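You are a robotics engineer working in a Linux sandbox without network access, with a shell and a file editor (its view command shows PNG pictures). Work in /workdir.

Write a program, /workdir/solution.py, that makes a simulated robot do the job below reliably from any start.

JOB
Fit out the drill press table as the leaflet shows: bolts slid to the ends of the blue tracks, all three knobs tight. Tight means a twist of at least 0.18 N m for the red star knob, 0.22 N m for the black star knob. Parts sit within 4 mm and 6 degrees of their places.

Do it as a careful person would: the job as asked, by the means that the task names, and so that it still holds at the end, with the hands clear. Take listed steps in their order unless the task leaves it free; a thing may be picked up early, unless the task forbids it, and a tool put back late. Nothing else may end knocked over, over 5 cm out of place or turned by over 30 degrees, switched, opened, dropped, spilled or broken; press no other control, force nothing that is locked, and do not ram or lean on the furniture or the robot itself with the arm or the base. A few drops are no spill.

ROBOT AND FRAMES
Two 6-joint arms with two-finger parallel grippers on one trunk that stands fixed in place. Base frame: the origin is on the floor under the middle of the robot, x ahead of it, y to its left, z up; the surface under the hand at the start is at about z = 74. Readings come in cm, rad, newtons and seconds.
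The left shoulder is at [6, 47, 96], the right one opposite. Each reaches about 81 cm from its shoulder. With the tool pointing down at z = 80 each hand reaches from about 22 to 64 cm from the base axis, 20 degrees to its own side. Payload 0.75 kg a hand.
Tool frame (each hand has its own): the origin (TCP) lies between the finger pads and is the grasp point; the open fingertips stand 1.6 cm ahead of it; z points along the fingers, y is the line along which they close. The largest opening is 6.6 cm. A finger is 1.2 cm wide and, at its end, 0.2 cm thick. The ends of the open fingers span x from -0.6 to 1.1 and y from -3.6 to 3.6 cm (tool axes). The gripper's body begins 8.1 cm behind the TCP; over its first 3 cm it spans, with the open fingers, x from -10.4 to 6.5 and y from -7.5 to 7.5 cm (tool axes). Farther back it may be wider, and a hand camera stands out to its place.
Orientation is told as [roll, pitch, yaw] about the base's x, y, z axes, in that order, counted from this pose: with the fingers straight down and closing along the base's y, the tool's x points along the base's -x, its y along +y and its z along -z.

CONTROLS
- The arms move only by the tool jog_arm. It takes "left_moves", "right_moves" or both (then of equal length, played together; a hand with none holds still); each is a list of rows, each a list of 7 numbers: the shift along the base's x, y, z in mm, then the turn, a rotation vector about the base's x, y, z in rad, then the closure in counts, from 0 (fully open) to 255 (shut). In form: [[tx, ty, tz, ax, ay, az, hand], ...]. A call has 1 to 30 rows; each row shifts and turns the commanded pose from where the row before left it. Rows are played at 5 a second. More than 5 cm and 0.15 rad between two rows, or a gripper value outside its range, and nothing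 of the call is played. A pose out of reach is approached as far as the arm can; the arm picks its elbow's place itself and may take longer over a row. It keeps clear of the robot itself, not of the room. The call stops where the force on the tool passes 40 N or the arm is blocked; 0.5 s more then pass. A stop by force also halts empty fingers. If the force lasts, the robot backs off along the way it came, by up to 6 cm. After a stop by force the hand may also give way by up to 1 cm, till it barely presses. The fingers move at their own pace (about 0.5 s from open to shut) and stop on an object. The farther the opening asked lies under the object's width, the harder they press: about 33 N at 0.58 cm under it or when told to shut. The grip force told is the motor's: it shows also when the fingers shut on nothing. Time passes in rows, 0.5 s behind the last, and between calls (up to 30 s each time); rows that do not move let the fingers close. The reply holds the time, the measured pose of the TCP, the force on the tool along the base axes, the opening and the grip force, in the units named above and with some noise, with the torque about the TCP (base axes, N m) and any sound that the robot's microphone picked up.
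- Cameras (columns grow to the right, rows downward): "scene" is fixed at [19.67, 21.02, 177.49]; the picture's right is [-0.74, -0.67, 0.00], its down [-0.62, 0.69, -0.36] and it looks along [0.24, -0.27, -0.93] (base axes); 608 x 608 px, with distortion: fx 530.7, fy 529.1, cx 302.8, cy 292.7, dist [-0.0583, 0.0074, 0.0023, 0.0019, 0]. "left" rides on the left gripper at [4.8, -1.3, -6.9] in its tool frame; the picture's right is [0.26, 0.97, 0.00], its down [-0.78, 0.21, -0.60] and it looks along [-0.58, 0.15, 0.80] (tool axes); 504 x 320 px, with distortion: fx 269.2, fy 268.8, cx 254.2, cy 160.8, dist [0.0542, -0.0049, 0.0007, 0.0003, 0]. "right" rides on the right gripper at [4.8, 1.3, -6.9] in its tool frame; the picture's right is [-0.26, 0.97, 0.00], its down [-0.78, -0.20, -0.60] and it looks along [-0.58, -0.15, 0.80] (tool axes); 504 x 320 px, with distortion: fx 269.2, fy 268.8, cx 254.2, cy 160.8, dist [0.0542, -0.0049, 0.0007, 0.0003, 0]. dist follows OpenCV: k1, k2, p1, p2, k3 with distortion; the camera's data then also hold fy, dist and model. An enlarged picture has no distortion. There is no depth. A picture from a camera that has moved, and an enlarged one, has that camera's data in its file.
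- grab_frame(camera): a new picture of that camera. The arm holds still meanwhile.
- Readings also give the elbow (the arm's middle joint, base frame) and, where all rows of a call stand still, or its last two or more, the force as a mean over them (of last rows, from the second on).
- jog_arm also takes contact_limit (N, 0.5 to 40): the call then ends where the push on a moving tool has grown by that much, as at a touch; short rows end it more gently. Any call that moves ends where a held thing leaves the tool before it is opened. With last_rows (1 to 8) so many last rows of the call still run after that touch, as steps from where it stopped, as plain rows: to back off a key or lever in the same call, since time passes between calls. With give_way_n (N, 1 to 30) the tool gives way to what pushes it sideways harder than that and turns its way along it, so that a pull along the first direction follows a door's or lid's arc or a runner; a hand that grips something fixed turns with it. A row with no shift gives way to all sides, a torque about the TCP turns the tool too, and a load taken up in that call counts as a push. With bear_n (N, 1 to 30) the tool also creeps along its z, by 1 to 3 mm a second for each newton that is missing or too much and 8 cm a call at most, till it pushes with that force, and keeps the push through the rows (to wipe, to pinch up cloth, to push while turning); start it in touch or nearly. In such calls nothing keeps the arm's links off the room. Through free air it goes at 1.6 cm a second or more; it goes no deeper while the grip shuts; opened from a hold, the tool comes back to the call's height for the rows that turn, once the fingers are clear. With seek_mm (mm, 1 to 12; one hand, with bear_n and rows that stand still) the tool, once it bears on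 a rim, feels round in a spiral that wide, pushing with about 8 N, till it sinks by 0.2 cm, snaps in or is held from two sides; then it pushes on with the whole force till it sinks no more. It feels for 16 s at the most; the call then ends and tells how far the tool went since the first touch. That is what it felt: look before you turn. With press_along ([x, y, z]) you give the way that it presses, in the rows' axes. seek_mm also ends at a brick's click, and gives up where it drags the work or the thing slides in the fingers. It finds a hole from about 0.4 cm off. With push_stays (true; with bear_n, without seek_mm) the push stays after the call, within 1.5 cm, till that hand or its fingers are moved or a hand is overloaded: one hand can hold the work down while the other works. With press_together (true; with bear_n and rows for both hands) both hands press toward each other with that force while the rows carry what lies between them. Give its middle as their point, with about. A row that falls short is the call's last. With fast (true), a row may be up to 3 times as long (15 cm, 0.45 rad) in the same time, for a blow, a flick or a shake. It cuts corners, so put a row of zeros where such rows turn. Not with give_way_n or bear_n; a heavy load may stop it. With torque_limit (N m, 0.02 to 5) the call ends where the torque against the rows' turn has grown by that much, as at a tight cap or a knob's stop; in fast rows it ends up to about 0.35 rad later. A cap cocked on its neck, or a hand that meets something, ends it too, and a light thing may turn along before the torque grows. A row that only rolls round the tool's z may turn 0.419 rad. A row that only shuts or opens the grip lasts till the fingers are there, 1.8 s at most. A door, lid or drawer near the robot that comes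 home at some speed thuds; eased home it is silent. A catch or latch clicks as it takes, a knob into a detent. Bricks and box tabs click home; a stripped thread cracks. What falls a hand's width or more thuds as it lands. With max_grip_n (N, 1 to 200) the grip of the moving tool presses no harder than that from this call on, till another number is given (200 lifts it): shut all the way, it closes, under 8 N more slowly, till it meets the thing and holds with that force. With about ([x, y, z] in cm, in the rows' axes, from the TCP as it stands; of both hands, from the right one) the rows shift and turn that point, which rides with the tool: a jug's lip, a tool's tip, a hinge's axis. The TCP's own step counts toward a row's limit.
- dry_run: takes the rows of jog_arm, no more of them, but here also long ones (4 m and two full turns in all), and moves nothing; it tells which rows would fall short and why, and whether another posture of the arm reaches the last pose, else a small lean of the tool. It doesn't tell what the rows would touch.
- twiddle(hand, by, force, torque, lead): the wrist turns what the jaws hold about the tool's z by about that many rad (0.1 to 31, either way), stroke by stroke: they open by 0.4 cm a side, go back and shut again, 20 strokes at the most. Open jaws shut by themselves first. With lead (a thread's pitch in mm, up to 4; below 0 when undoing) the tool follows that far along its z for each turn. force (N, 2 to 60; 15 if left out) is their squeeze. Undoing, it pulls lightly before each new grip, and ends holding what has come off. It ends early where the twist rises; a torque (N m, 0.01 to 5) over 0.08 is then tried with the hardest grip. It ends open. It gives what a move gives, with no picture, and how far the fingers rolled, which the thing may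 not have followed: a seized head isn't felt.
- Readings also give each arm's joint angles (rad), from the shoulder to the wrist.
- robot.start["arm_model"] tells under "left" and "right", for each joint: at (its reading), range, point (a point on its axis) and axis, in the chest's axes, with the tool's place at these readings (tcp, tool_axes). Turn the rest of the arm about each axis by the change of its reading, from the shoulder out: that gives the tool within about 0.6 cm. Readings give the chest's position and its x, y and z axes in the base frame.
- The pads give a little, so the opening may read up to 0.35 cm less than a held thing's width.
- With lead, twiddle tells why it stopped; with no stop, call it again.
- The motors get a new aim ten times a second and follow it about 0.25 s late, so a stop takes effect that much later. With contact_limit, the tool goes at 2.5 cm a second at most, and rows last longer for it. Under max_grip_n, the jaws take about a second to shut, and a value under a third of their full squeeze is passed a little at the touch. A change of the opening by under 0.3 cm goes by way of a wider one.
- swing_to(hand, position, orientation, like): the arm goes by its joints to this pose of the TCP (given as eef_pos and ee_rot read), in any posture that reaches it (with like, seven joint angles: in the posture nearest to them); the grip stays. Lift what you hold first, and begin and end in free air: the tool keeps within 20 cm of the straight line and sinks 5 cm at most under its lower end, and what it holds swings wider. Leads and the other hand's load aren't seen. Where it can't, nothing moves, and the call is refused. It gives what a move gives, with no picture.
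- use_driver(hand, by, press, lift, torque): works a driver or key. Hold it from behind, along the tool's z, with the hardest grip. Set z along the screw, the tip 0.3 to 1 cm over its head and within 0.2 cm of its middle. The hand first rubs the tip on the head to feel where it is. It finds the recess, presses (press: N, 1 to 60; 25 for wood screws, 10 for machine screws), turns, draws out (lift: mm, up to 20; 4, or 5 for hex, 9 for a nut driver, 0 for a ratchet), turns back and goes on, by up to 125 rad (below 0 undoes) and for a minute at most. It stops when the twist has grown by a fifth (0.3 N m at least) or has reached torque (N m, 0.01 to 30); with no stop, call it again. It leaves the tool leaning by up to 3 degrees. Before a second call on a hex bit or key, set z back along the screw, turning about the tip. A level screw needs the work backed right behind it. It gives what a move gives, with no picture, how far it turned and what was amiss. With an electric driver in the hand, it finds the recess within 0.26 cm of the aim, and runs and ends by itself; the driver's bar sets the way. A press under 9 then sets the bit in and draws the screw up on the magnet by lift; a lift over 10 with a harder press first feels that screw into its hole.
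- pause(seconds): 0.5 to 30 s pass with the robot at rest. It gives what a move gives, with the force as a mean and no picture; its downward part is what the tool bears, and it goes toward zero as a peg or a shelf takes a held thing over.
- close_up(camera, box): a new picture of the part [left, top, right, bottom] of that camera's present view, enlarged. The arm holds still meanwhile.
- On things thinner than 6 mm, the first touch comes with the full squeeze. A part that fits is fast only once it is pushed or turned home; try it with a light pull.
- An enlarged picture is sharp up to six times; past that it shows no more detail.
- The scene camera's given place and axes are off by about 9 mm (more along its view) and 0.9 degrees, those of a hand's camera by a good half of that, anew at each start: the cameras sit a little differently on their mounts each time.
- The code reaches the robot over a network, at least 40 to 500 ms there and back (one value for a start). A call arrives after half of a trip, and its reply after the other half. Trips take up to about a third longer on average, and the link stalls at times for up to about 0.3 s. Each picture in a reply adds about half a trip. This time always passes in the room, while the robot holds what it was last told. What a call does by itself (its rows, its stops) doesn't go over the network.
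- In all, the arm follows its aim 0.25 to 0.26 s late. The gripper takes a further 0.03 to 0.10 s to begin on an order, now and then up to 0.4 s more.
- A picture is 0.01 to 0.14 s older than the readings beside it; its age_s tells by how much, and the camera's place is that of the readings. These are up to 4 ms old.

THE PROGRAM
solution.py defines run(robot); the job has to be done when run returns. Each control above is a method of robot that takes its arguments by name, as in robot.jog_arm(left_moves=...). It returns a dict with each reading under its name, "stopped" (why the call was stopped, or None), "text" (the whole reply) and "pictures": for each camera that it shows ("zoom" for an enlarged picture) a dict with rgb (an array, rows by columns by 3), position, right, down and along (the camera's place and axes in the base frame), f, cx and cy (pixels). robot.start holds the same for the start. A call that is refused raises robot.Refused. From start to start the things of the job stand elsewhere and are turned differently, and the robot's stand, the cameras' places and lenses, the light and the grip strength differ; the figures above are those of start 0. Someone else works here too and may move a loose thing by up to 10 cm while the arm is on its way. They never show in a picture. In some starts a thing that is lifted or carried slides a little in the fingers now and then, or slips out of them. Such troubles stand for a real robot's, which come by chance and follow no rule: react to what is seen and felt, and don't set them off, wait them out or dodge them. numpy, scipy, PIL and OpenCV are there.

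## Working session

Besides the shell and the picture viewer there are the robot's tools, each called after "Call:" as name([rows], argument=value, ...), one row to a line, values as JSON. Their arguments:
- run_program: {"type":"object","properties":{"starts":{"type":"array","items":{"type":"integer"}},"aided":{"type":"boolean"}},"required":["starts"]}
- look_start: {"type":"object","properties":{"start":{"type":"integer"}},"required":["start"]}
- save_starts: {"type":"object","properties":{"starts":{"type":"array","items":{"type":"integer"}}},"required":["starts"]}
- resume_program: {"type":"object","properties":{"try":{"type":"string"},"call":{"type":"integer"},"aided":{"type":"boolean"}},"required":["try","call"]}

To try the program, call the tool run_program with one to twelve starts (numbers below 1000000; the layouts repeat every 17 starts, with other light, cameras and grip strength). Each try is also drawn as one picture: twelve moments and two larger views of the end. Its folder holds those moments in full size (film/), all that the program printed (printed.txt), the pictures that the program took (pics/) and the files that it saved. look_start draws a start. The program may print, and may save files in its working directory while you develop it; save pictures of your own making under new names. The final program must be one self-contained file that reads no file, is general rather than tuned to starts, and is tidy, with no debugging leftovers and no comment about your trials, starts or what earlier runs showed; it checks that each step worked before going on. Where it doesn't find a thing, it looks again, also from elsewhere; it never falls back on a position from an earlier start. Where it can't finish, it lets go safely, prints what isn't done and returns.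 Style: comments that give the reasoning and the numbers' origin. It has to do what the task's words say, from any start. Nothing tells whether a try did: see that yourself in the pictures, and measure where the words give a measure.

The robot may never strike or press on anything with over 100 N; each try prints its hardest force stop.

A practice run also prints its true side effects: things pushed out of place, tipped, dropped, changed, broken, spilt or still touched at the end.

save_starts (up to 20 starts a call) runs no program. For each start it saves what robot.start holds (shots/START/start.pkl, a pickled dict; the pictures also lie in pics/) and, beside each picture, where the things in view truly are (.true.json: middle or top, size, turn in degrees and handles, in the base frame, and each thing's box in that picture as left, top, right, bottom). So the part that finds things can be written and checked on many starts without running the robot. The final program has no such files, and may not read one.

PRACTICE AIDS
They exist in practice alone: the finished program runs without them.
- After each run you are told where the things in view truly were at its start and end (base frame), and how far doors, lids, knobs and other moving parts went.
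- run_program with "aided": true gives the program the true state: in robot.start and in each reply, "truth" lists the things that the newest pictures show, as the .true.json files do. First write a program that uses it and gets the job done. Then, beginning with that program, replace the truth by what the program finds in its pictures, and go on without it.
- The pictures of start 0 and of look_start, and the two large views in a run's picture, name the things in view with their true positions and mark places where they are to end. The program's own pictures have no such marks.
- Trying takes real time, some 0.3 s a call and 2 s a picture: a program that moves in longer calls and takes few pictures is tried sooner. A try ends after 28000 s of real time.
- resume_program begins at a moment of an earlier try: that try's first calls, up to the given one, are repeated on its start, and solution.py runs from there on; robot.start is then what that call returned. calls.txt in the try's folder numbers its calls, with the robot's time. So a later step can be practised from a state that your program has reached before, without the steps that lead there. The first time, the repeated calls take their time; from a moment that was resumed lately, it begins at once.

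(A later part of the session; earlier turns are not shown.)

```bash
cd /workdir && cat src/f_arm.py src/g_search.py
```

```text
# ---------------------------------------------------------------- arms

JOINTS = [0, 1, 3, 4, 5, 6]  # the readings' third joint is a fixed one
TICK = 2 * np.pi / 4096  # the step in which the joint readings change
OPENING = 6.6
# How far a joint's command must lead before the joint follows, and how far
# gravity offsets that band, as measured in moves back and forth. The shoulder's
# figures grow with its load; these hold with the hand 50 cm out.
FRICTION = np.array([2.3, 19, 7.5, 3, 4, 3.5]) * 1e-3
SAG = np.array([0, -25, -6.5, 0, 0, 0]) * 1e-3
# The wrist stays this far inside its full reach. Closer to it, the elbow's
# friction alone can read as the 40 N that stop the arm.
STRETCH = 2.0


def off_platform(T):
    """The room between the hand and the robot's own platform, as dry_run outlines it."""
    body = T[..., :3, 3] - 8 * T[..., :3, 2]
    return body[..., 0] + 0.5 * body[..., 2] - 3 * abs(T[..., 0, 1]) - 64.9


class Chain:
    """The arm's nominal kinematics, from the model that the robot gives."""

    def __init__(self, model, chest):
        self.points = apply(chest, np.array(model["point"])[JOINTS])
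        self.tool = chest @ pose(squared(model["tool_axes"]), model["tcp"])
        self.shoulder, elbow, wrist = self.points[[1, 2, 4]]
        # The arms mirror each other. Counting some joints backwards makes them alike.
        axes = unit(np.array(model["axis"])[JOINTS] @ chest[:3, :3].T)
        self.signs = np.sign([axes[0, 2], 1, 1, axes[3] @ (wrist - elbow),
                              1, axes[5] @ self.tool[:3, 2]])
        self.axes, self.at = self.signs[:, None] * axes, self.signs * np.array(model["at"])[JOINTS]
        self.upper, self.fore = norm(elbow - self.shoulder), norm(wrist - elbow)
        self.hand = norm(self.tool[:3, 3] - wrist)
        self.zero = self.at[:3] - self.reach_out(wrist)

    def forward(self, q):
        """The tool's pose, and its Jacobian in the base's axes."""
        T, axes, points = np.eye(4), np.zeros((6, 3)), np.zeros((6, 3))
        for i, (axis, point) in enumerate(zip(self.axes, self.points)):
            axes[i], points[i] = T[:3, :3] @ axis, apply(T, point)
            R = turn(axis * (q[i] - self.at[i]))
            T = T @ pose(R, point - R @ point)
        T = T @ self.tool
        return T, np.c_[np.cross(axes, T[:3, 3] - points), axes].T

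    def reach_out(self, wrist):
        """Waist, shoulder and elbow for a wrist point, by the law of cosines."""
        d = wrist - self.shoulder
        out, far = norm(d[:2]), norm(d)
        upper = np.arctan2(d[2], out) + np.arccos(np.clip(
            (self.upper ** 2 + far ** 2 - self.fore ** 2) / (2 * self.upper * far), -1, 1))
        fore = np.arctan2(d[2] - self.upper * np.sin(upper), out - self.upper * np.cos(upper))
        return np.array([np.arctan2(d[1], d[0]), -upper, upper - fore])

    def spare(self, T):
        """How much farther out the wrist could go, for each of the tool poses T."""
        wrist = T[..., :3, 3] - self.hand * T[..., :3, 2]
        return self.upper + self.fore - norm(wrist - self.shoulder)

    def strain(self, T, margin=0.0):
        """A cost for each tool pose: for lean, stretch and twist; endless where out of reach."""
        along, spare = T[..., :3, 2], self.spare(T)
        out = T[..., :3, 3] - self.hand * along - self.shoulder
        far, out = norm(out), unit(out)
        side = unit(np.cross(UP, out))
        drop = np.arccos(np.clip((self.fore ** 2 + far ** 2 - self.upper ** 2)
                                 / (2 * self.fore * far), -1, 1))[..., None]
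        fore = out * np.cos(drop) - np.cross(out, side) * np.sin(drop)
        bend = np.arccos(np.clip((fore * along).sum(-1), -1, 1))
        roll = np.arctan2((along * side).sum(-1), (along * np.cross(side, fore)).sum(-1))
        # The cosine of the last joint's angle: 1 with the camera on the shoulder's side.
        facing = (T[..., :3, 1] * unit(np.cross(fore, along))).sum(-1)
        cost = (6 * (1 + along[..., 2]) + 0.12 * np.maximum(0, 4.3 + margin - spare)
                + 0.1 * (1 - facing) ** 2 + 0.1 * roll ** 2 + np.maximum(0, 0.7 - bend))
        # The wrist is singular with the tool along the forearm; the rest are the joints' ends.
        return np.where((spare > STRETCH + margin) & (off_platform(T) > margin) & (far > 20)
                        & (bend > 0.35) & (bend < 2.0) & (abs(roll) < 1.8)
                        & (facing > 0.03 * margin - 0.977), cost, np.inf)

    def inverse(self, T):
        along = T[:3, 2]
        q = np.r_[self.zero + self.reach_out(T[:3, 3] - self.hand * along), 0, 0, 0]
        fore, pitch = self.forward(q)[1][3:, 3:5].T
        q[3] = np.arctan2(along @ pitch, along @ np.cross(pitch, fore))
        q[4] = np.arccos(along @ fore)
        now, J = self.forward(q)
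        q[5] = turn_of(T[:3, :3] @ now[:3, :3].T) @ J[3:, 5]
        for _ in range(2):  # Newton steps take out the rounding in the model
            now, J = self.forward(q)
            miss = np.r_[T[:3, 3] - now[:3, 3], turn_of(T[:3, :3] @ now[:3, :3].T)]
            q += np.clip(np.linalg.lstsq(J, miss, rcond=None)[0], -0.05, 0.05)
        return q


class Arm(Frame):
    """One arm. As a frame it is the tool's true pose: the readings, corrected."""

    # What the offsets leave unexplained; it changes over some 10 cm of travel.
    UNEXPLAINED = np.array([0.05, 0.05, 0.04, 0.0015, 0.0015, 0.0015])

    def __init__(self, robot, belief, side):
        super().__init__(belief, spread=self.UNEXPLAINED)
        self.robot, self.side, start = robot, side, robot.start
        self.chain = Chain(start["arm_model"][side],
                           pose(squared(start["chest axes"]), start["chest position"]))
        # The task's "some millimetres and 2 to 6 degrees" lie mostly in the wrist.
        self.offsets = belief.add([0.015, 0.012, 0.015, 0.05, 0.05, 0.05])
        self.footing = belief.add([0.2, 0.2, 0.2, 0.004, 0.004, 0.0])
        self.q = self.chain.signs * np.array(start[side + "_joint angles"])[JOINTS]
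        self.held, self.closure, self.parked = None, 0, False
        self.jaws = Thing(belief, "fingers", jaws_shape(OPENING))
        self.jaws.put(np.eye(4), np.zeros(6), self)
        self.note(start)
        self.command = self.goal = self.q  # the last move's, in joint angles
        self.way = np.zeros(6)  # in which each joint last went: -1, 0 or 1
        self.trim, self.trials = np.zeros(6), 0  # learnt for the commands, from so many glides
        self.view = Picture(start["pictures"][side], None)
        self.mount = inv(self.chain.forward(self.q)[0]) @ self.view.read
        self.camera = Frame(belief, self.mount, [0.38, 0.3, 0.6, 0.005, 0.005, 0.005], self)

    # ---- where it is

    def slots(self):
        return np.r_[self.own, self.offsets, self.footing]

    def stand(self, x):
        return shift(*self.chain.shoulder) @ step(x[self.footing]) @ shift(*-self.chain.shoulder)

    def pose(self, x=None, q=None):
        x, q = self.belief.x if x is None else x, self.q if q is None else q
        return self.stand(x) @ self.chain.forward(q + x[self.offsets])[0] @ self.local(x)

    def joints_for(self, T):
        """The readings at which the tool truly is at T."""
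        x = self.belief.x
        return self.chain.inverse(inv(self.stand(x)) @ T @ inv(self.local())) - x[self.offsets]

    def bearing(self, place):
        return np.arctan2(*(place - self.chain.shoulder)[1::-1])

    def drawn_in(self, T, spare=STRETCH):
        """T, moved towards the shoulder as far as it takes to be in reach."""
        inward = unit((self.chain.shoulder - T[:3, 3]) * (1, 1, 0))
        tried = spread_over(T, np.outer(np.arange(0, 30, 0.2), inward))
        return tried[(self.chain.spare(tried) > spare).argmax()]

    def moved_to(self, read):
        q = self.chain.inverse(read)
        change, self.q = abs(q - self.q), q
        kept = np.exp(-(change @ [6, 6, 3, 2, 2, 2]))
        T, J = self.chain.forward(q)
        J = np.r_[T[:3, :3].T @ J[:3], T[:3, :3].T @ J[3:]]
        rounding = J * np.where(change > TICK / 2, TICK / 3, TICK / 8)
        self.belief.fade(self.own, kept, (1 - kept ** 2) * np.diag(self.UNEXPLAINED ** 2)
                         + rounding @ rounding.T)

    def note(self, reply):
        self.reply, self.gap = reply, reply[self.side + "_finger_gap"]
        self.moved_to(pose(Rotation.from_euler("xyz", reply[self.side + "_ee_rot"]).as_matrix()
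                           @ DOWN, reply[self.side + "_eef_pos"]))
        self.jaws.shape = jaws_shape(round(self.gap, 2))

    def picture(self, point=None, size=None):
        """A new picture; with a point, an enlargement of size cm around it."""
        if point is None:
            data = self.robot.grab_frame(camera=self.side)["pictures"][self.side]
        else:
            data = enlarge(self.robot, self.side, self.view,
                           apply(inv(self.camera.pose()), point), size)
        picture = Picture(data, self.camera)
        self.moved_to(picture.read @ inv(self.mount))
        picture.cover([self.jaws])
        return picture

    # ---- how it moves

    def send(self, control, command, **details):
        """Call a control that ends at this joint command. False if the robot cut it short."""
        self.note(control(**details))
        stopped, self.command = self.reply["stopped"], command
        if stopped:  # the robot then takes a pose near the one it reads as its command
            self.command, self.goal, self.way = self.q, self.q, np.zeros(6)
        if self.held and self.gap < 0.3 * self.held.width:
            part, self.held = self.held, None
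            part.put_back()
            raise Lost(part)
        return not stopped

    def play(self, commands, **options):
        """Send joint commands, one to a row."""
        poses = [self.chain.forward(q)[0] for q in [self.command, *commands]]
        rows = [[*(10 * (b[:3, 3] - a[:3, 3])).tolist(),
                 *turn_of(b[:3, :3] @ a[:3, :3].T).tolist(), self.closure]
                for a, b in zip(poses, poses[1:])]
        return all(self.send(self.robot.jog_arm, commands[:i + 30][-1], **options,
                             **{self.side + "_moves": rows[i:i + 30]})
                   for i in range(0, len(rows), 30))

    def anchor(self, q):
        """Set the command anew, for readings q close by. Rows are relative, so it drifts."""
        self.way, self.trim, self.trials = np.zeros(6), np.zeros(6), 0
        command = q + self.lead(q)
        T = self.chain.forward(command)[0]
        with contextlib.suppress(self.robot.Refused):  # the old command will do
            self.send(self.robot.swing_to, command, hand=self.side, position=T[:3, 3].tolist(),
                      orientation=Rotation.from_matrix(T[:3, :3] @ DOWN).as_euler("xyz").tolist(),
                      like=np.insert(self.chain.signs * command, 2, 0).tolist())

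    def between(self, a, b, stride):
        """Joint commands from a to b, within jog_arm's limits of 5 cm and 0.15 rad."""
        poses = [self.chain.forward(q)[0] for q in np.linspace(a, b, 9)]
        size = np.array([step_of(inv(s) @ t) for s, t in zip(poses, poses[1:])])
        count = 8 * max(norm(size[:, :3]).max() / stride, norm(size[:, 3:]).max() / 0.135)
        return list(np.linspace(a, b, int(count) + 2)[1:])

    def lead(self, q):
        """How far the commands must lead the readings q, for the way that each joint goes."""
        load = np.ones(6)
        load[1] = norm((self.chain.forward(q)[0][:3, 3] - self.chain.shoulder)[:2]) / 50
        return self.trim + load * (SAG + self.way * FRICTION)

    def follow(self, goals, stride=4.0, onward=False, **options):
        """Go through these readings: from where the arm is, or onward from its last goal."""
        commands, here, self.goal = [self.command], self.goal if onward else self.q, goals[-1]
        for goal in goals:
            moving, before = abs(goal - here) > TICK, self.way
            self.way = np.where(moving, np.sign(goal - here), before)
            if (self.way != before)[:3].any() and abs(goal - here).max() < 0.2:
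                commands += self.between(commands[-1], here + self.lead(here), 4.5)  # the slack
            commands += self.between(commands[-1], goal + self.lead(goal), stride)
            here = np.where(moving, goal, here)
        return self.play(commands[1:] + commands[-1:], **options)  # and a row to come to rest

    def relax(self):
        """Stop pushing, so that the hand does not spring away when it lets go."""
        self.way = np.zeros(6)
        self.follow([self.q])

    def miss(self, T, point):
        """How far a point of the tool has still to go, and the tool to turn, to get to T."""
        now = self.pose()
        return np.r_[apply(T, point) - apply(now, point), turn_of(T[:3, :3] @ now[:3, :3].T)]

    def glide(self, T, point, beyond=0.0, back=UP):
        """Bring a point of the tool down to its place at T, and so many cm of height beyond it.

        It comes from the direction back. A joint that hardly moves stops anywhere
        within its friction, some millimetres off. So the hand rocks over the point
        on its last 1.6 cm: with all joints sliding, the point strays by only 0.7 mm.
        """
        place = apply(T, point)
        out = unit((place - self.chain.shoulder) * (1, 1, 0))
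        rock = 0.017 * out + 0.006 * np.cross(UP, out)  # per cm: two slips of waist and elbow
        poses = [self.drawn_in(pose(turn(rock * h), place + h * back) @ shift(*-place) @ T)
                 for h in np.linspace(1.6, -beyond, int(5.5 + beyond / 0.4))]
        return self.follow(self.line(poses[0]) + [self.joints_for(X) for X in poses], 1.5)

    def settle(self, T, point, tolerance=0.07, tries=2, back=UP):
        """Glide to T through free air, and trim the commands by the mean of what they miss."""
        for _ in range(tries):
            if not self.glide(T, point, back=back):
                break
            self.trials = min(self.trials + 1, 3)
            self.trim = np.clip(self.trim + (self.goal - self.q) / (self.trials + 0.15),
                                -0.035, 0.035)
            if (abs(self.miss(T, point)[:3]) < tolerance).all():
                break

    def line(self, T, start=None, pitch=2.0):
        """Readings along the straight way to T, every pitch cm."""
        start = self.pose() if start is None else start
        move, swing = T[:3, 3] - start[:3, 3], turn_of(T[:3, :3] @ start[:3, :3].T)
        count = int(max(norm(move) / pitch, norm(swing) / 0.1)) + 1
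        return [self.joints_for(self.drawn_in(
                    pose(turn(swing * s) @ start[:3, :3], start[:3, 3] + move * s)))
                for s in np.arange(1, count + 1) / count]

    def proceed(self, T, pitch=0.8):
        """Go on to T from the last goal, not from where the arm lags, so no joint turns back."""
        return self.follow(self.line(T, self.pose(q=self.goal), pitch), pitch, onward=True)

    def roll(self, by, pace=0.4):
        """Turn the last joint alone, by pace rad to a row, and stand still for two rows."""
        share = np.r_[np.linspace(0, 1, int(abs(by) / pace) + 2)[1:], 1, 1]
        return self.play(list(self.command + np.outer(share, by * np.eye(6)[5])))

    def twist(self):
        """The torque against a clockwise turn of the fingers, as the motors tell it."""
        return -np.dot(self.reply[self.side + "_torque"], self.chain.forward(self.q)[0][:3, 2])

    def sees(self, T, point):
        """Whether a point would show well inside the picture with the tool at T."""
        return self.view.shows(self.view.project(apply(inv(T @ self.camera.local()), point)), 50)

    def grip(self, gap):
        """Open or shut to this gap; the fingers stop on what is between them."""
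        self.closure = float(np.clip(255 * (1 - gap / OPENING), 0, 255))
        self.play([self.command] * 4, max_grip_n=200)


def pointing(place, heading, tilt):
    """A tool pose that leans by tilt about its closing axis, pointing out along heading."""
    return pose(turn(UP * heading) @ turn([0, -tilt, 0]) @ DOWN, place)


def enlarge(robot, name, view, point, size):
    """A close-up, size cm high, of a point in the camera's axes; sharp up to six times."""
    half = view.size / 2 * np.clip(size * view.f[1] / point[2] / view.size[1], 1 / 6, 1)
    middle = np.clip(view.project(point), half, view.size - half)
    box = np.rint(np.r_[middle - half, middle + half]).astype(int).tolist()
    return robot.close_up(camera=name, box=box)["pictures"]["zoom"]



# ---------------------------------------------------------------- search

class Survey:
    """One picture, laid flat on a grid over the bench, to find things anywhere in it."""

    PITCH = 0.5
    GRID = grid(np.arange(12, 92, PITCH), np.arange(-75, 80, PITCH))

    def __init__(self, picture):
        self.picture, self.layers = picture, {}
        self.back = inv(picture.camera.pose())
        # The mat is the commonest colour in the middle of the bench. Its brightness
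        # is followed from place to place, as the light falls off.
        colour, seen = self.layer(0)
        middle = seen & (abs(self.GRID[..., 0] - 45) < 20) & (abs(self.GRID[..., 1]) < 55)
        sample = colour[middle & (colour[..., 1] < 0.1)][::7]
        if len(sample) < 50:
            raise Failed("the picture does not show the bench")
        guesses = sample[::len(sample) // 50]
        near = (abs(sample - guesses[:, None]) < (0.2, 0.04, 0.04)).all(-1)
        self.mat = sample[near[near.sum(1).argmax()]].mean(0)
        self.bare = seen & (abs(colour - self.mat) < (0.6, 0.08, 0.08)).all(-1)
        self.light = (ndimage.gaussian_filter((colour[..., 0] - self.mat[0]) * self.bare, 12)
                      / (ndimage.gaussian_filter(self.bare * 1.0, 12) + 0.02))

    def layer(self, height):
        """The colours over the grid at this height, and where the picture shows them."""
        if height not in self.layers:
            pixels = self.picture.project(apply(self.back, self.GRID + (BENCH + height) * UP))
            self.layers[height] = colour_of(self.picture.sample(pixels)), self.picture.clear(pixels)
        return self.layers[height]

    def likeness(self, paint, height):
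        colour, seen = self.layer(height)
        off = colour - self.mat - PALETTE[paint, :3]
        off[..., 0] -= self.light
        hue = 0.06 + 0.25 * abs(PALETTE[paint, 1:3]).max()
        return np.where(seen, 1 / (1 + ((off / (1.3 * PALETTE[paint, 3], hue, hue)) ** 2).sum(-1)
                                   ** 2 / 4), 0.2).astype(np.float32)

    def candidates(self, shape, floor=0.0, count=4):
        """Likely poses of a shape: its colours from above, with other colours around."""
        points, paints, border = shape.from_above(min(0.5, shape.radius / 8), 1.2)
        away, nearest = cKDTree(points[:, :2]).query(border[:, :2])
        border[:, 2] = points[nearest, 2]
        # Only the foot of a tall thing counts, as the rest may reach out of the picture.
        low = points[:, 2] < 4
        points, paints, border = points[low], paints[low], border[low[nearest] & (away > 0.6)]
        groups = [(p, points[paints == p], min(1, 8 * (paints == p).mean())) for p in set(paints)]
        groups += [(np.bincount(paints).argmax(), border, -1), (PAINT["bench"], border, 0.6)]
        draws, probes, maps = np.random.default_rng(0), [], {}
        pad = int((shape.radius + 3) / self.PITCH)
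        for paint, places, weight in groups:
            places = draws.permutation(places)[:int(60 * abs(weight)) + 1]
            for place in places:
                key = paint, round(floor + place[2])
                if key not in maps:
                    maps[key] = np.pad(self.likeness(*key), pad)
                probes.append((maps[key], place, np.float32(weight / len(places))))
        rows, columns = self.GRID.shape[:2]
        best, yaws = np.full((rows, columns), -FAR), np.zeros((rows, columns))
        for yaw in np.arange(0, shape.period, 0.7 / shape.radius / (1 + (shape.radius < 3))):
            score, R = np.zeros((rows, columns), np.float32), turn(UP * yaw)
            for likeness, place, weight in probes:
                i, j = pad + np.rint((R @ place)[:2] / self.PITCH).astype(int)
                score += weight * likeness[i:i + rows, j:j + columns]
            yaws[score > best], best = yaw, np.maximum(best, score)
        peaks = np.argwhere((best == ndimage.maximum_filter(best, 9)) & (best > 0.45))
        return [level(*self.GRID[i, j, :2], BENCH + floor, yaws[i, j])
                for i, j in sorted(peaks, key=lambda peak: -best[tuple(peak)])[:count]]

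    def bench(self):
        """The outline of the bench: the hull of the largest stretch of bare mat."""
        labels = ndimage.label(ndimage.binary_opening(self.bare, iterations=2))[0]
        largest = labels == np.bincount(labels.ravel())[1:].argmax() + 1
        places = self.GRID[largest]
        return places[ConvexHull(places[:, :2]).vertices] + BENCH * UP
```

```bash
cd /workdir && cat src/h_cell.py
```

```text
# ---------------------------------------------------------------- the work place

class Cell:
    """The robot and the things on its bench: looking, finding and moving about."""

    def __init__(self, robot):
        self.robot, self.belief = robot, Belief()
        self.arms = [Arm(robot, self.belief, side) for side in ("left", "right")]
        self.view = Picture(robot.start["pictures"]["scene"], None)
        self.camera = Frame(self.belief, self.view.read, [0.9, 0.9, 1.5, 0.016, 0.016, 0.016])
        self.things, self.table, self.outline = [], None, None

    def add(self, kind, *details, **more):
        self.things.append(kind(self.belief, *details, **more))
        return self.things[-1]

    # ---- looking

    def picture(self, point=None, size=None):
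        """From the scene camera, like Arm.picture."""
        if point is None:
            return Picture(self.robot.grab_frame(camera="scene")["pictures"]["scene"], self.camera)
        return Picture(enlarge(self.robot, "scene", self.view,
                               apply(inv(self.camera.pose()), point), size), self.camera)

    def scenery(self):
        return self.things + [arm.jaws for arm in self.arms]

    def fit(self, picture, thing, least, slips=(np.zeros(6),), frame=None, moved=0.68):
        """Take in how a thing shows, if at least this share of its edges is found.

        It may have slipped, by the spreads given in rising order. A wrong pose can
        find more than half of the edges. So a slip is only tried while the fit is
        poor, and must reach the share moved and clearly beat the smaller slips.
        Returns whether it was found, or None if the picture does not cover its place.
        """
        belief, best, after = self.belief, 0, None
        before = belief.x, belief.P
        for number, slip in enumerate(slips):
            belief.P = before[1].copy()
            thing.loosen(slip, frame)
            share, *state = align(picture, thing, self.scenery())
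            if share is None and not number:
                belief.P = before[1]
                return None
            if (share or 0) >= (max(moved, best + 0.12) if number else least):
                best, after, thing.doubted = share, state, False
            if best > 0.78 - 0.06 * number:
                break
        belief.x, belief.P = after or before
        return bool(after)

    def calibrate(self, arm):
        """Find the camera's mount from where the fingers show, open and nearly shut."""
        found = []
        for gap, point in ((OPENING, None), (2.5, apply(arm.pose(), TIP / 2 * UP))):
            arm.grip(gap)
            picture = arm.picture(point, 4.5)
            picture.cover([])
            found.append(self.fit(picture, arm.jaws, 0.7))
        arm.grip(OPENING)
        return all(found)

    def confirm(self, eye, picture, thing, T, support):
        """Score by edges and colours that the thing lies at T, either way round.

        Returns the score, which is 2 at best, and the state of the belief if it does.
        """
        belief, shape, pictures = self.belief, thing.shape, [picture]
        middle = apply(T, shape.high[2] / 2 * UP)
        if shape.radius * picture.f[0] < 30 * norm(middle - picture.camera.pose()[:3, 3]):
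            pictures = [eye.picture(middle, 2 * shape.radius + 6)]
        elif any(solid.telling for solid in shape.solids):
            pictures.append(eye.picture(middle, 12))
        before, results = self.state(thing), [(0, None)]
        for flip in (0, np.pi) if shape.period > 4 else (0,):
            X = T @ level(0, 0, 0, flip)
            thing.put(inv(support.pose()) @ X if support else X, thing.resting(4), support)
            sight(pictures[0], thing, X)
            least = 1
            for shot in pictures:
                share, belief.x, belief.P = align(shot, thing, self.scenery())
                least = min(least, share or 0)
            alike = Patch(pictures[0], shape, inv(picture.camera.pose()) @ thing.pose(),
                          staged(self.things, picture.camera)).likeness(np.zeros((1, 6)))[0]
            if least > 0.42 and alike > 0.3:
                results.append((least + alike, self.state(thing)))
            self.restore(thing, before)
        return max(results, key=lambda result: result[0])

    def state(self, thing):
        return self.belief.x.copy(), self.belief.P.copy(), thing.base, thing.parent, thing.known

    def restore(self, thing, state):
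        self.belief.x, self.belief.P = state[0].copy(), state[1].copy()
        thing.base, thing.parent, thing.known = state[2:]

    def search(self, eye, survey, things, support=None):
        """Look for these things all over a picture: on the bench, or on top of a support."""
        picture = survey.picture
        floor = support.pose()[2, 3] - BENCH + DECKS[support.shape] if support else 0.0
        for thing in things:
            others = [t for t in self.things if t.known and thing not in t.supports()
                      and t not in ((support, *support.supports()) if support else ())]
            best, kept = 0.9, None
            for T in survey.candidates(thing.shape, floor):
                # The leaflet's drawings look like the parts, and one knob like the other.
                ray = apply(inv(picture.camera.pose()), T[None, :3, 3] + thing.shape.high[2] * UP)
                if (best > 1.45 or render(staged(others, picture.camera), ray)[0][0] < FAR
                        or any(norm(T[:3, 3] - t.pose()[:3, 3]) < 2.5 for t in others)
                        or support and support.shape.hull.distance(
                            apply(inv(support.pose()), T[None, :3, 3])) > 1):
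                    continue
                score, state = self.confirm(eye, picture, thing, T, support)
                if score > best:
                    best, kept = score, state
            if kept:
                self.restore(thing, kept)
                thing.doubted = False

    def find(self, things, needed=True):
        """Search from the scene camera, then with each hand over its half of the bench."""
        def scan(eye):
            survey = Survey(eye.picture())
            if self.outline is None:
                self.outline = apply(inv(self.camera.pose()), survey.bench())
            self.search(eye, survey, [thing for thing in things if not thing.known])
            for support in self.things:  # a small thing may have fallen on a large one
                if support.known and support.shape in DECKS:
                    self.search(eye, survey, [thing for thing in things if not thing.known
                                              and thing.shape not in DECKS and needed], support)
            return all(thing.known for thing in things)

        missed = [thing for thing in things if thing.known]
        for thing in things:
            thing.known = False
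        for arm in self.arms:
            self.park(arm)
        if scan(self) or not needed:
            return
        first = self.nearest(next(thing for thing in things if not thing.known))
        for arm, (out, swing) in itertools.product(
                sorted(self.arms, key=lambda arm: arm is not first),
                ((30, 0.9), (46, 0.8), (46, 0.3), (30, 0.2), (42, -0.2))):
            heading = -swing * np.sign(arm.chain.shoulder[1])
            place = apply(level(*arm.chain.shoulder[:2], BENCH + 24, heading), (out, 0, 0))
            self.travel(arm, pointing(place, heading, -0.15))
            if scan(arm):
                return
        name = next(thing.name for thing in things if not thing.known)
        for thing in missed:  # its last place is still the best guess
            thing.known = True
        raise Failed(f"the {name} is not to be seen")

    def spot(self, picture, thing, close=False):
        """Fit a thing and what it lies on, and notice if one of them has been moved.

        A close-up may hold too little of a thing to outvote a shadow or a reflection.
        """
        base, *upper = *thing.supports()[::-1], thing
        for loose in (base, *upper[-1:]):
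            if self.fit(picture, loose, loose.least - 0.12 * close, loose.moves()) is False:
                raise Lost(loose)

    def hover(self, arm, thing, aside=0.0):
        """Hold a hand's camera over a thing, so that it shows between the open fingers."""
        place = thing.pose()[:3, 3]
        T = pointing(place, arm.bearing(place) + aside, 0) @ shift(8, 0, -20)
        self.travel(arm, arm.drawn_in(T, 2 * STRETCH))

    def nearest(self, thing):
        return min(self.arms, key=lambda arm: norm(thing.pose()[:3, 3] - arm.chain.shoulder))

    def recognise(self, thing):
        """Whether a thing lies about where it is thought to, as seen from one of two sides."""
        arm = self.nearest(thing)
        for aside in () if arm.held else (0.7, -0.7):
            self.hover(arm, thing, aside)
            if thing.parent:
                self.spot(arm.picture(), thing.supports()[-1])
            picture = arm.picture(apply(thing.pose(), thing.shape.high[2] / 2 * UP),
                                  2 * thing.shape.radius + 6)
            if self.fit(picture, thing, 0.55, (thing.resting(0.15), thing.moves()[1])):
                return True
        return False

    # ---- moving about

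    def obstacles(self, *skipped):
        return np.concatenate([apply(t.pose(), t.shape.top) for t in self.things
                               if t.known and t not in skipped] + [np.zeros((0, 3))])

    @staticmethod
    def clearance(T, gap, points, load=None):
        """The room around the hand at T. The fingers, placed by sight, need 7 mm less."""
        points = apply(inv(T), points[norm(points - T[:3, 3]) < 30])
        room = [solid.distance(points) for solid in HAND]
        room += [solid.distance(points) + 0.7 for solid in jaws_shape(round(gap, 2)).solids]
        if load:
            room.append(load.shape.hull.distance(apply(inv(load.local()), points)))
        return min(*room, apply(T, HAND[0].corners)[:, 2].min() - BENCH, off_platform(T) + 1.1)

    def park(self, arm):
        """Fold an arm at its own side, out of the way and out of the scene camera's view."""
        if not arm.parked:
            heading = 0.9 * np.sign(arm.chain.shoulder[1])
            place = apply(level(*arm.chain.shoulder[:2], BENCH + 26, heading), (26, 0, 0))
            self.travel(arm, pointing(place, heading, 0), alone=False)
            arm.parked = True

    def travel(self, arm, T, alone=True):
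        """Go up, over and down to T, no higher than is needed to stay clear."""
        for other in self.arms:
            if alone and other is not arm:
                self.park(other)
        arm.parked, points, load = False, self.obstacles(arm.held), arm.held
        hull = apply(load.local(), load.shape.hull.corners) if load else np.array([TIP * UP])
        for attempt in range(3):
            start = arm.pose()
            hang = max(-(hull @ X[2, :3]).min() for X in (start, T))
            # Loose parts stand up to 6 cm high, also where they are not known to be.
            for height, inward in itertools.product((7.5, 11, 15, 21), (0, 0.3, 0.6)):
                up, over = (arm.drawn_in(shift(z=max(0, BENCH + height + hang - X[2, 3])) @ X)
                            for X in (start, T))
                a, b = arm.joints_for(up), arm.joints_for(over)
                share = np.linspace(0, 1, int(abs(b - a).max() / 0.06) + 2)[:, None]
                across = a + (b - a) * share + np.sin(np.pi * share) * inward * np.array(
                    [0, -1, 1.3, 0, -0.3, 0])
                poses = [arm.pose(q=q) for q in across]
                if all(self.clearance(X, arm.gap, points, load) > min(
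                        2.5, 0.9 + 0.3 * min(norm(X[:3, 3] - Y[:3, 3]) for Y in (up, over)))
                       and apply(X, hull)[:, 2].min() > BENCH + 6.5 for X in poses):
                    break
            else:
                raise Failed("there is no clear way for the hand")
            if norm(up[:3, 3] - start[:3, 3]) > 0.5:
                arm.follow(arm.line(up))
            arm.anchor(a)
            if arm.follow(list(across[2::2]) + [b] + arm.line(T, over)):
                return
        raise Failed("the arm is blocked on its way")
```

```bash
cd /workdir && cat src/i_handle.py src/j_plan.py
```

```text
# ---------------------------------------------------------------- picking and placing

LEANS = np.radians([0, 10, 18, 25, 31, 36])  # a leaning tool reaches up to 12 cm farther
# A part with only one pair of faces to grip may lie where leaning gains nothing. Canted
# across those faces, the tool reaches 4 cm farther; that is good enough to fetch it closer.
CANTS = (0, 0.2, -0.2)
SEATED = np.array([0.1, 0.1, 0.03, 0.005, 0.005, 0.02])  # the play of a part in its seat
# What a held part may have done between the pads, along and about level axes with y
# through the pads: nothing, slid straight down, shifted and swung, and that by far.
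SLIP = np.array([0.3, 0.02, 0.3, 0.008, 0.08, 0.008])
SLIPS = 0.04 * SLIP, np.array([0.02, 0.01, 0.45, 0.004, 0.01, 0.004]), SLIP, 3 * SLIP
# Where to aim in turn, in cm, when a part does not go in: within the fits' chamfers.
FEELERS = 0.12 * np.array([(0, 0), (0, 0), (1, 0), (-1, 0), (0, 1), (0, -1)])


class Part(Thing):
    """A thing that is handled, and the ways in which the fingers may hold it.

    The pads close over width, on the point middle, side cm to the camera's side
    of the TCP. The fingertips then reach down to the height toe. Setting the
    part down on its way counts as much as detour in strain.
    """

    def __init__(self, belief, name, shape, width, middle, toe, headings, side=0.3,
                 opening=OPENING, detour=1.0, cants=(0,)):
        self.width, self.opening, self.detour = width, opening, detour
        cant, heading, lean = np.array(list(itertools.product(cants, headings, LEANS))).T
        bite = (middle[2] - toe - (TIP_ENDS[1, 0] - side) * np.sin(lean)) / np.cos(lean)
        self.usual = np.array(middle), toe, np.array(
            [pointing(middle, h, a) @ pose(turn([c, 0, 0])) @ shift(-side, 0, b - TIP)
             for h, a, c, b in zip(np.radians(heading), lean, cant, bite)])
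        self.leaning, self.canted = lean > 0, cant != 0
        self.turns = np.array([level(0, 0, 0, a) for a in np.arange(0, 6.2, shape.period)])
        self.seat = self.entrance = None  # where it belongs, and where it is put in
        self.grip = self.origin = None  # the number of the last grip, and where that took it from
        super().__init__(belief, name, shape)

    def put(self, base, spread, parent=None):
        super().put(base, spread, parent)
        if not isinstance(parent, Arm):
            (middle, toe, grips), up = self.usual, self.higher()
            self.middle, self.toe, self.grips = middle + up * UP, toe + up, shift(z=up) @ grips

    def on_board(self):
        return isinstance(self.parent, Thing) and self.parent.shape is BOARD

    def higher(self):
        """How much higher than usual it is gripped here. Only the board leaves room below."""
        return 0 if self.on_board() else max(0, -self.usual[1] - 0.03)

    def put_back(self):
        """A part that has left the fingers is first looked for where it was taken from."""
        self.put(self.origin.local, self.resting(0.2), self.origin.host)

    def pad(self):
        """The point of the tool that grips it."""
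        return apply(inv(self.grips[self.grip]), self.middle)

    def askew(self, yaw):
        """How much of a turn counts. A star or a ring may be turned anyhow."""
        return wrap(yaw, self.shape.period) * (self.shape.period > 1.1)

    def engaged(self):
        """Whether it is caught in its seat, and so cannot be lifted."""
        return False

    def seated(self):
        """Whether it is in its seat, with room to spare on the task's 4 mm and 6 degrees."""
        miss = self.seat.miss(self)
        return norm(miss[:3]) < 0.3 and norm(miss[3:]) < 0.08


class Knob(Part):
    def engaged(self):
        x, y, z = self.seat.miss(self)[:3]
        return np.hypot(x, y) < 0.4 and -0.5 < z < self.seat.entry


class Bolt(Part):
    def engaged(self):
        if not self.seat:
            return False
        x, y, z = self.seat.miss(self)[:3]
        return np.hypot(x, z) < 0.5 and 0.5 > y > TRACK_MOUTH - FENCE_Y - 0.5

    def seated(self):
        """The track sets its turn, and the fence will stand it upright."""
        miss = self.seat.miss(self)
        return norm(miss[:3]) < 0.3 and miss[1] > -0.17

    def higher(self):
        """Pushed along the track by its top, it would tip and jam."""
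        return -1.8 * self.engaged()

    def moves(self):
        """Its pocket holds it, and in the track it can only slide."""
        still, nudged = super().moves()
        return still, (self.resting(0.15) if self.on_board() else
                       self.resting(0.05) + (0, 3, 0, 0, 0, 0) if self.engaged() else nudged)


class Seat:
    """A place on a host, or on the bench.

    A part meets it entry cm above the place, and is clearly in trial cm further
    down. Beside the place, the host rises ground cm above the part's foot.
    """

    def __init__(self, host, local, entry=0.0, ground=0.0, trial=0.5, upright=False):
        self.host, self.local, self.upright = host, local, upright
        self.entry, self.ground, self.trial = entry, ground, trial

    def pose(self, x=0.0, y=0.0, z=0.0):
        return (self.host.pose() if self.host else np.eye(4)) @ self.local @ shift(x, y, z)

    def on_table(self):
        """Its pose in the table's axes, once its host is in place."""
        return self.host.seat.on_table() @ self.local if self.host.seat else self.local

    def miss(self, part):
        """How far a part is shifted and turned from here."""
        T = inv(self.pose()) @ part.pose()
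        return step_of(T @ level(0, 0, 0, part.askew(yaw_of(T)) - yaw_of(T)))


class Handler(Cell):
    """Picks parts up and sets them down, guided by the hand's camera."""

    def holding(self, part, places, upright=False, margin=0.7):
        """The strain of holding a part at these places: by arm, place and grip."""
        poses = places[..., None, :, :] @ part.grips
        cost = np.array([arm.chain.strain(poses, margin) for arm in self.arms])
        return np.where(part.leaning & upright, np.inf, cost + 2 * part.canted)

    def has_room(self, part, T, points):
        return self.clearance(T, part.opening, points) > 0.75

    def picking(self, part):
        """The strain of taking hold of a part, by arm and grip; endless where there is no room."""
        here, points = part.pose(), self.obstacles()
        cost = self.holding(part, here)
        if part.parent in self.arms:
            cost[:] = np.inf
            cost[self.arms.index(part.parent), part.grip] = 0
        else:
            cost[:, [not self.has_room(part, here @ grip, points) for grip in part.grips]] = np.inf
        return cost

    def choose(self, part, targets, costs):
        """The best arm, target and grip for which there is room, and their cost.

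        The costs are those of holding the part at the targets: by arm, target and grip.
        """
        total, points = costs + self.picking(part)[:, None], self.obstacles(part)
        for index in np.argsort(total, None)[:min(600, np.isfinite(total).sum())]:
            a, target, g = np.unravel_index(index, total.shape)
            T = shift(z=max(0, -part.toe)) @ targets[target] @ part.grips[g]
            if self.has_room(part, T, points):
                return self.arms[a], target, g, total.flat[index]
        return None, None, None, np.inf

    def fetch(self, part, targets, costs):
        """Pick a part up for the best of the targets. Returns the arm and the target's number."""
        for _ in range(4):
            arm, target, grip = self.choose(part, targets, costs)[:3]
            if not arm:
                raise Failed(f"no hand can take the {part.name} where it has to go")
            part.grip = grip
            if arm.held or self.grasp(arm, part):
                return arm, target
        raise Failed(f"the {part.name} could not be gripped")

    def grasp(self, arm, part):
        """Shut the fingers on a part. False if it was elsewhere, or they missed it."""
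        planned, grip, pad = part.pose(), part.grips[part.grip], part.pad()

        def stayed():
            moved = step_of(inv(planned) @ part.pose())
            return norm(moved[:3]) < 1.2 and abs(moved[5]) < 0.25

        self.travel(arm, arm.drawn_in(planned @ grip @ shift(1.5, 0, -7)))
        arm.grip(part.opening)
        self.spot(arm.picture(), part)
        if not stayed():
            return False
        # Look again with the fingertips just above it, where little is left to go wrong.
        arm.settle(shift(z=part.shape.high[2] - part.toe + 0.9) @ part.pose() @ grip, pad, 0.15)
        self.spot(arm.picture(apply(part.pose(), part.middle), 2 * part.shape.radius + 4),
                  part, close=True)
        if not stayed():
            return False
        arm.settle(part.pose() @ grip, pad, (0.14, 0.14, 0.1), 3)
        if norm(arm.miss(part.pose() @ grip, pad)[:3]) > 0.3 or not self.shut(arm, part):
            return False
        # How it sits in the fingers is measured before the lift, so that a slip will show.
        self.fit(arm.picture(apply(part.pose(), part.middle), 2 * part.shape.radius + 4), part, 0.55)
        return True

    @staticmethod
    def shut(arm, part):
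        """If the fingers meet the part, it rides in the hand from now on, squared up by the pads."""
        arm.grip(0)
        if not -0.5 < arm.gap - part.width < 0.5:
            arm.grip(part.opening)
            return False
        seen, grip = inv(arm.pose()) @ part.pose(), part.grips[part.grip]
        held = pose(turn([0, turn_of((seen @ grip)[:3, :3])[1], 0]) @ grip[:3, :3].T)
        held[:3, 3] = apply(seen, part.middle) * (1, 0, 1) - held[:3, :3] @ part.middle
        arm.held, part.origin = part, Seat(part.parent, part.local())
        part.put(held, np.zeros(6), arm)
        part.loosen([0.1, 0.04, 0.05, 0.015 + 0.1 * part.canted[part.grip], 0.02, 0.03],
                    arm.pose() @ shift(*part.pad()))
        return True

    def watch(self, arm, seat, size=None):
        """Look at the held part and at its seat, since either may have moved."""
        part = arm.held
        picture = arm.picture(apply(part.pose(), part.shape.high[2] / 3 * UP) if size else None, size)
        pads = level(*apply(arm.pose(), part.pad()), np.arctan2(*arm.pose()[:2, 1] * (-1, 1)))
        if (not self.fit(picture, part, part.least, SLIPS, pads, moved=0.55)
                and seat in (part.seat, part.entrance)):  # it can be set aside without that
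            raise Failed(f"the {part.name} is not to be made out in the hand")
        if seat.host:
            base, *upper = *seat.host.supports()[::-1], seat.host
            self.spot(picture, base, close=bool(size))
            for thing in upper:
                self.fit(picture, thing, 0.55)

    def aim(self, arm, seat, lift):
        """Of the part's turns that look alike, the one that is held best above its seat."""
        poses = seat.pose(z=lift) @ arm.held.turns @ inv(arm.held.local())
        costs = arm.chain.strain(poses)
        if np.isinf(costs.min()):
            raise Failed(f"the hand does not reach the {arm.held.name}'s place")
        return arm.held.turns[costs.argmin()]

    def lower(self, arm, seat):
        """Guide the held part into its seat, down to where it is to be let go."""
        part, size = arm.held, 2 * arm.held.shape.radius + 4
        facing = self.aim(arm, seat, seat.entry)

        def goal(height, aside=(0, 0)):
            return seat.pose(*aside, height) @ facing @ inv(part.local())

        def below(height):
            self.watch(arm, seat, size)
            return seat.miss(part)[2] < height

        self.travel(arm, arm.drawn_in(goal(seat.entry + 4)))
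        self.watch(arm, seat)
        for aside in FEELERS:
            arm.settle(goal(seat.entry + 0.7, aside), part.local()[:3, 3])
            self.watch(arm, seat, size)
            # A knob stops on its thread, all else before the fingertips touch down.
            toe = apply(inv(part.local()), TIP_ENDS)[:, 2].min()
            end = seat.entry - 0.1 if seat.upright else max(0, seat.ground + 0.12 - toe)
            depth = seat.entry - end
            arm.glide(goal(seat.entry, aside), part.local()[:3, 3], min(depth + 0.1, seat.trial))
            if not below(seat.entry - seat.trial + 0.3 if depth > 0.25 else end + 0.35):
                continue
            if depth < seat.trial:
                return
            arm.proceed(goal(end - 0.1, aside))
            if below(end + 0.35):
                return
        raise Failed(f"the {part.name} does not go into its place")

    @staticmethod
    def release(arm, seat, spread, gap):
        """Open the fingers; the part should now lie in this seat."""
        part = arm.held
        arm.held, part.doubted = None, True
        yaw = yaw_of(inv(seat.pose()) @ part.pose())
        part.put(seat.local @ level(0, 0, 0, yaw - part.askew(yaw)), spread, seat.host)
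        arm.grip(gap)

    def let_go(self, arm, seat, spread=SEATED):
        arm.relax()
        self.release(arm, seat, spread, min(arm.held.width + 1.6, OPENING))
        arm.follow(arm.line(shift(z=4) @ arm.pose()), 1.5)
        arm.grip(OPENING)

    def inspect(self, arm, part):
        """Measure where a part has come to lie, in a close-up with it just above the fingertips."""
        middle = apply(part.pose(), part.shape.high[2] / 2 * UP)
        x, _, z = apply(inv(arm.pose()), middle)
        far = max(z + 1.5, part.shape.radius + 4)
        arm.follow(arm.line(arm.drawn_in(arm.pose() @ shift(x + 0.36 * far - 2.3, 0, z - far))))
        if part.parent:  # only a wide picture tells whether the table has been pushed along
            self.table.loosen(self.table.resting(0.2))
            self.spot(arm.picture(), self.table)
        picture = arm.picture(middle, 2 * part.shape.radius + 6)
        self.fit(picture, self.table, 0.55)
        if not self.fit(picture, part, 0.5, np.outer((0, 1), [0.4, 0.4, 0.4, 0.1, 0.1, 0.1]),
                        moved=0.6):
            raise Lost(part)


# ---------------------------------------------------------------- planning

YAWS = np.arange(12) * np.pi / 6  # at which a part may be set down
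FOOTPRINT = rectangle(-14, 14, -9.5, 9.5)
# Before each track's mouth, a bolt and the fingers on it need a lane.
LANES = [rectangle(x - 2.5, x + 2.5, TRACK_MOUTH - 4.5, TRACK_MOUTH) for x in (-TRACK_X, TRACK_X)]


def outside(points, box):
    """The level distance of points from a rectangle that lies along their axes."""
    return norm(np.maximum(0, np.maximum(box[0] - points[..., :2], points[..., :2] - box[2])))


class Planner(Handler):
    """Decides where the table goes, and where parts are set down on their way."""

    STRIDE = 1.5  # cm between the table's possible places

    def bench_room(self, points):
        """How far points lie inside the bench's edge."""
        return inset(points, apply(self.camera.pose(), self.outline))

    def seating(self, part, tables, margin=0.7):
        """The strain at a part's seat, for each pose of the table: by arm, pose, turn and grip."""
        seat = part.entrance or part.seat
        local = seat.on_table() @ shift(z=seat.entry)
        cost = self.holding(part, (tables @ local)[:, None] @ part.turns, seat.upright, margin)
        if part.entrance:  # a bolt comes from 1.5 cm before it, and goes 3.5 cm in with this grip
            before, inside, home = (
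                self.holding(part, (tables @ X)[:, None] @ part.turns, False, margin)
                for X in (local @ shift(y=-1.5), local @ shift(y=3.5), part.seat.on_table()))
            cost = np.maximum(before, inside) + 0.5 * home.min((0, 2, 3), keepdims=True)
        return np.where(part.canted, np.inf, cost)

    @staticmethod
    def rests(part):
        """Poses on the table's top, in its axes, at which a part can change hands or grips.

        They lie on the wood between tracks and pocket, and on the insert once that is in.
        """
        bolts = grid((-TRACK_X, TRACK_X), (FENCE_Y,))[:, 0] + (TABLE_TOP + 0.1) * UP
        middle = part.shape.top[norm(part.shape.top[:, :2]) < 5]  # the fence's ends may overhang
        rests = [level(x, y, TABLE_TOP, yaw) for x in (-12.2, -6.6, 0, 6.6, 12.2)
                 for y in (-6.6, POCKET_Y) if x or y < POCKET_Y or part.shape not in (BOLT, INSERT)
                 for yaw in YAWS]
        return np.array([T for T in rests if outside(apply(T, middle), FOOTPRINT).max() < 1
                         and part.shape.hull.distance(apply(inv(T), bolts)) > 2])

    def onward(self, part, table, margin):
        """The strain of seating a held part, at once or by way of a rest: by arm and grip."""
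        seating = self.seating(part, table[None], margin).min(2)
        resting = self.holding(part, table @ self.rests(part), margin=margin + 0.7)
        anew = (resting + seating).min((0, 2)) + part.detour
        return np.minimum(seating[:, 0], (resting + anew[:, None]).min(1))

    def prospect(self, part):
        """The strain of picking a part up, when what crowds it now may be gone."""
        picking = np.minimum(self.picking(part), self.holding(part, part.pose()) + 2)
        return picking if np.isfinite(picking).any() else np.full(picking.shape, 9.0)

    def spots(self, part, reserved):
        """Poses at which a part can be set down on the bench, with room for the fingers."""
        places = grid(np.arange(20, 60, 2.0), np.arange(-54, 55, 2.0)).reshape(-1, 3) + BENCH * UP
        foot = part.shape.top[::len(part.shape.top) // 40] * (1, 1, 0)
        tree, found = cKDTree(np.r_[self.obstacles(part), reserved][:, :2]), []
        for yaw in YAWS:
            feet = places[:, None] + apply(level(0, 0, 0, yaw), foot)
            free = ((tree.query(feet[..., :2])[0].min(1) > 3.5 - 0.1 * part.shape.radius)
                    & (self.bench_room(feet).min(1) > 2))
            found.append(spread_over(level(0, 0, 0, yaw), places[free]))
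        return np.concatenate(found)

    def detours(self, part, way):
        """Spots clear of the table's way, and the strain of going by each to the part's seat."""
        ground = np.concatenate([grid(*(np.linspace(*box[[0, 2], i], 15) for i in (0, 1)))
                                 for box in (FOOTPRINT, *LANES)]).reshape(-1, 3)
        table = self.table.pose()
        spots = self.spots(part, (apply(table, ground) + way[:, None]).reshape(-1, 3))
        if not way.any():  # on a table that is to move, it would be in the pulling hand's way
            spots = np.r_[spots, table @ self.rests(part)]
        holding = self.holding(part, spots, margin=1.4)
        onward = self.onward(part, shift(*way[-1]) @ table, 0.7)
        onward = np.minimum((holding + onward[:, None]).min((0, 2)), 50)
        far = norm(spots[:, :2, 3] - part.pose()[:2, 3])
        return spots, holding + (onward + 0.005 * far)[:, None]

    def route(self):
        """The best way to slide the table, as level shifts, and the parts that lie in that way."""
        T, stride = self.table.pose(), self.STRIDE
        cells = grid(np.arange(-19, 8), np.arange(-26, 27))
        shifts, here = stride * cells, (19, 26)
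        moved = norm(shifts) > 0

        def distance(thing, boxes):
            points = apply(inv(T), apply(thing.pose(), thing.shape.top))
            points = points[thing.shape.top[:, 2] < 6]
            return np.array([np.min([outside(points - s @ T[:3, :3], box) for box in boxes])
                             for s in shifts.reshape(-1, 3)]).reshape(moved.shape)

        # What a place costs. One that is still to be reached needs 1 cm more of room.
        corners = apply(T, np.c_[FOOTPRINT, np.zeros(4)])
        over = np.maximum(0, -self.bench_room(corners + shifts[:, :, None]).min(-1))
        cost = np.where(over < 4.5 - moved, 0.4 * over, np.inf) + 0.7 * moved
        things = [t for t in self.things if t.known and t.parent is None and t is not self.table]
        prices = np.array([t.detour if isinstance(t, Part) else 1e3 for t in things])
        room = np.array([distance(t, [FOOTPRINT]) for t in things])
        wanted = np.minimum(np.where(prices < 1e3, 3.0, 2.0), room[:, here[0], here[1]] - 0.3)
        touched = room < wanted[:, None, None]
        blocking = np.array([distance(t, LANES) <= 0.7 * moved for t in things])
        cost[(touched | blocking)[prices == 1e3].any(0)] = np.inf
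        margins = np.where(moved, 1.6, 0.8)

        # The parts' strain is first bounded from below, as if each could change grips in the air.
        prospects, bound = [(part, self.prospect(part)) for part in self.undone], cost.copy()
        for (part, picking), margin in itertools.product(prospects[::-1], (1.6, 0.8)):
            fresh = np.isfinite(bound) & (margins == margin)
            seating = self.seating(part, spread_over(T, shifts[fresh]), margin).min(2)
            bound[fresh] += np.minimum((seating + picking[:, None]).min((0, 2)),
                                       seating.min((0, 2)) + picking.min() + part.detour)

        pulling = self.holding(self.table, spread_over(T, shifts.reshape(-1, 3)))
        gripped = np.isfinite(pulling.min((0, 2))).reshape(moved.shape)

        def ways(cell):
            """Ways to a place, straight or with one corner: their cost, and what they hit."""
            end = shifts[cell]
            for via in (end / 2, *(axis * (end @ axis) for axis in (*np.eye(3)[:2], *T.T[:2, :3]))):
                length = norm(via) + norm(end - via)
                way = np.r_[np.linspace(0 * via, via, int(norm(via)) + 2),
                            np.linspace(via, end, int(norm(end - via)) + 2)[1:]]
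                at = tuple(np.clip(np.rint(way[:, :2] / stride).astype(int) + here, 0,
                                   np.array(moved.shape) - 1).T)
                hit = touched[:, at[0], at[1]].any(1) | blocking[:, cell[0], cell[1]]
                if not length or gripped[cell] and over[at].max() < 4.5:
                    yield (prices @ hit + 0.03 * length + 0.5 * (~gripped[at]).sum(), way,
                           [t for t, h in zip(things, hit) if h])

        options = [(cell, *way) for cell in map(tuple, np.argwhere(np.isfinite(bound)))
                   for way in sorted(ways(cell), key=lambda way: way[0])[:1]]
        best, result = 1e3, None
        for cell, price, *plan in sorted(options, key=lambda o: bound[o[0]] + o[1]):
            if bound[cell] + price < best:
                table = shift(*shifts[cell]) @ T
                total = cost[cell] + price + sum((picking + self.onward(
                    part, table, margins[cell])).min() for part, picking in prospects)
                if total < best:
                    best, result = total, plan
        if result is None:
            raise Failed("there is no place for the table where the hands reach all its seats")
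        return result
```

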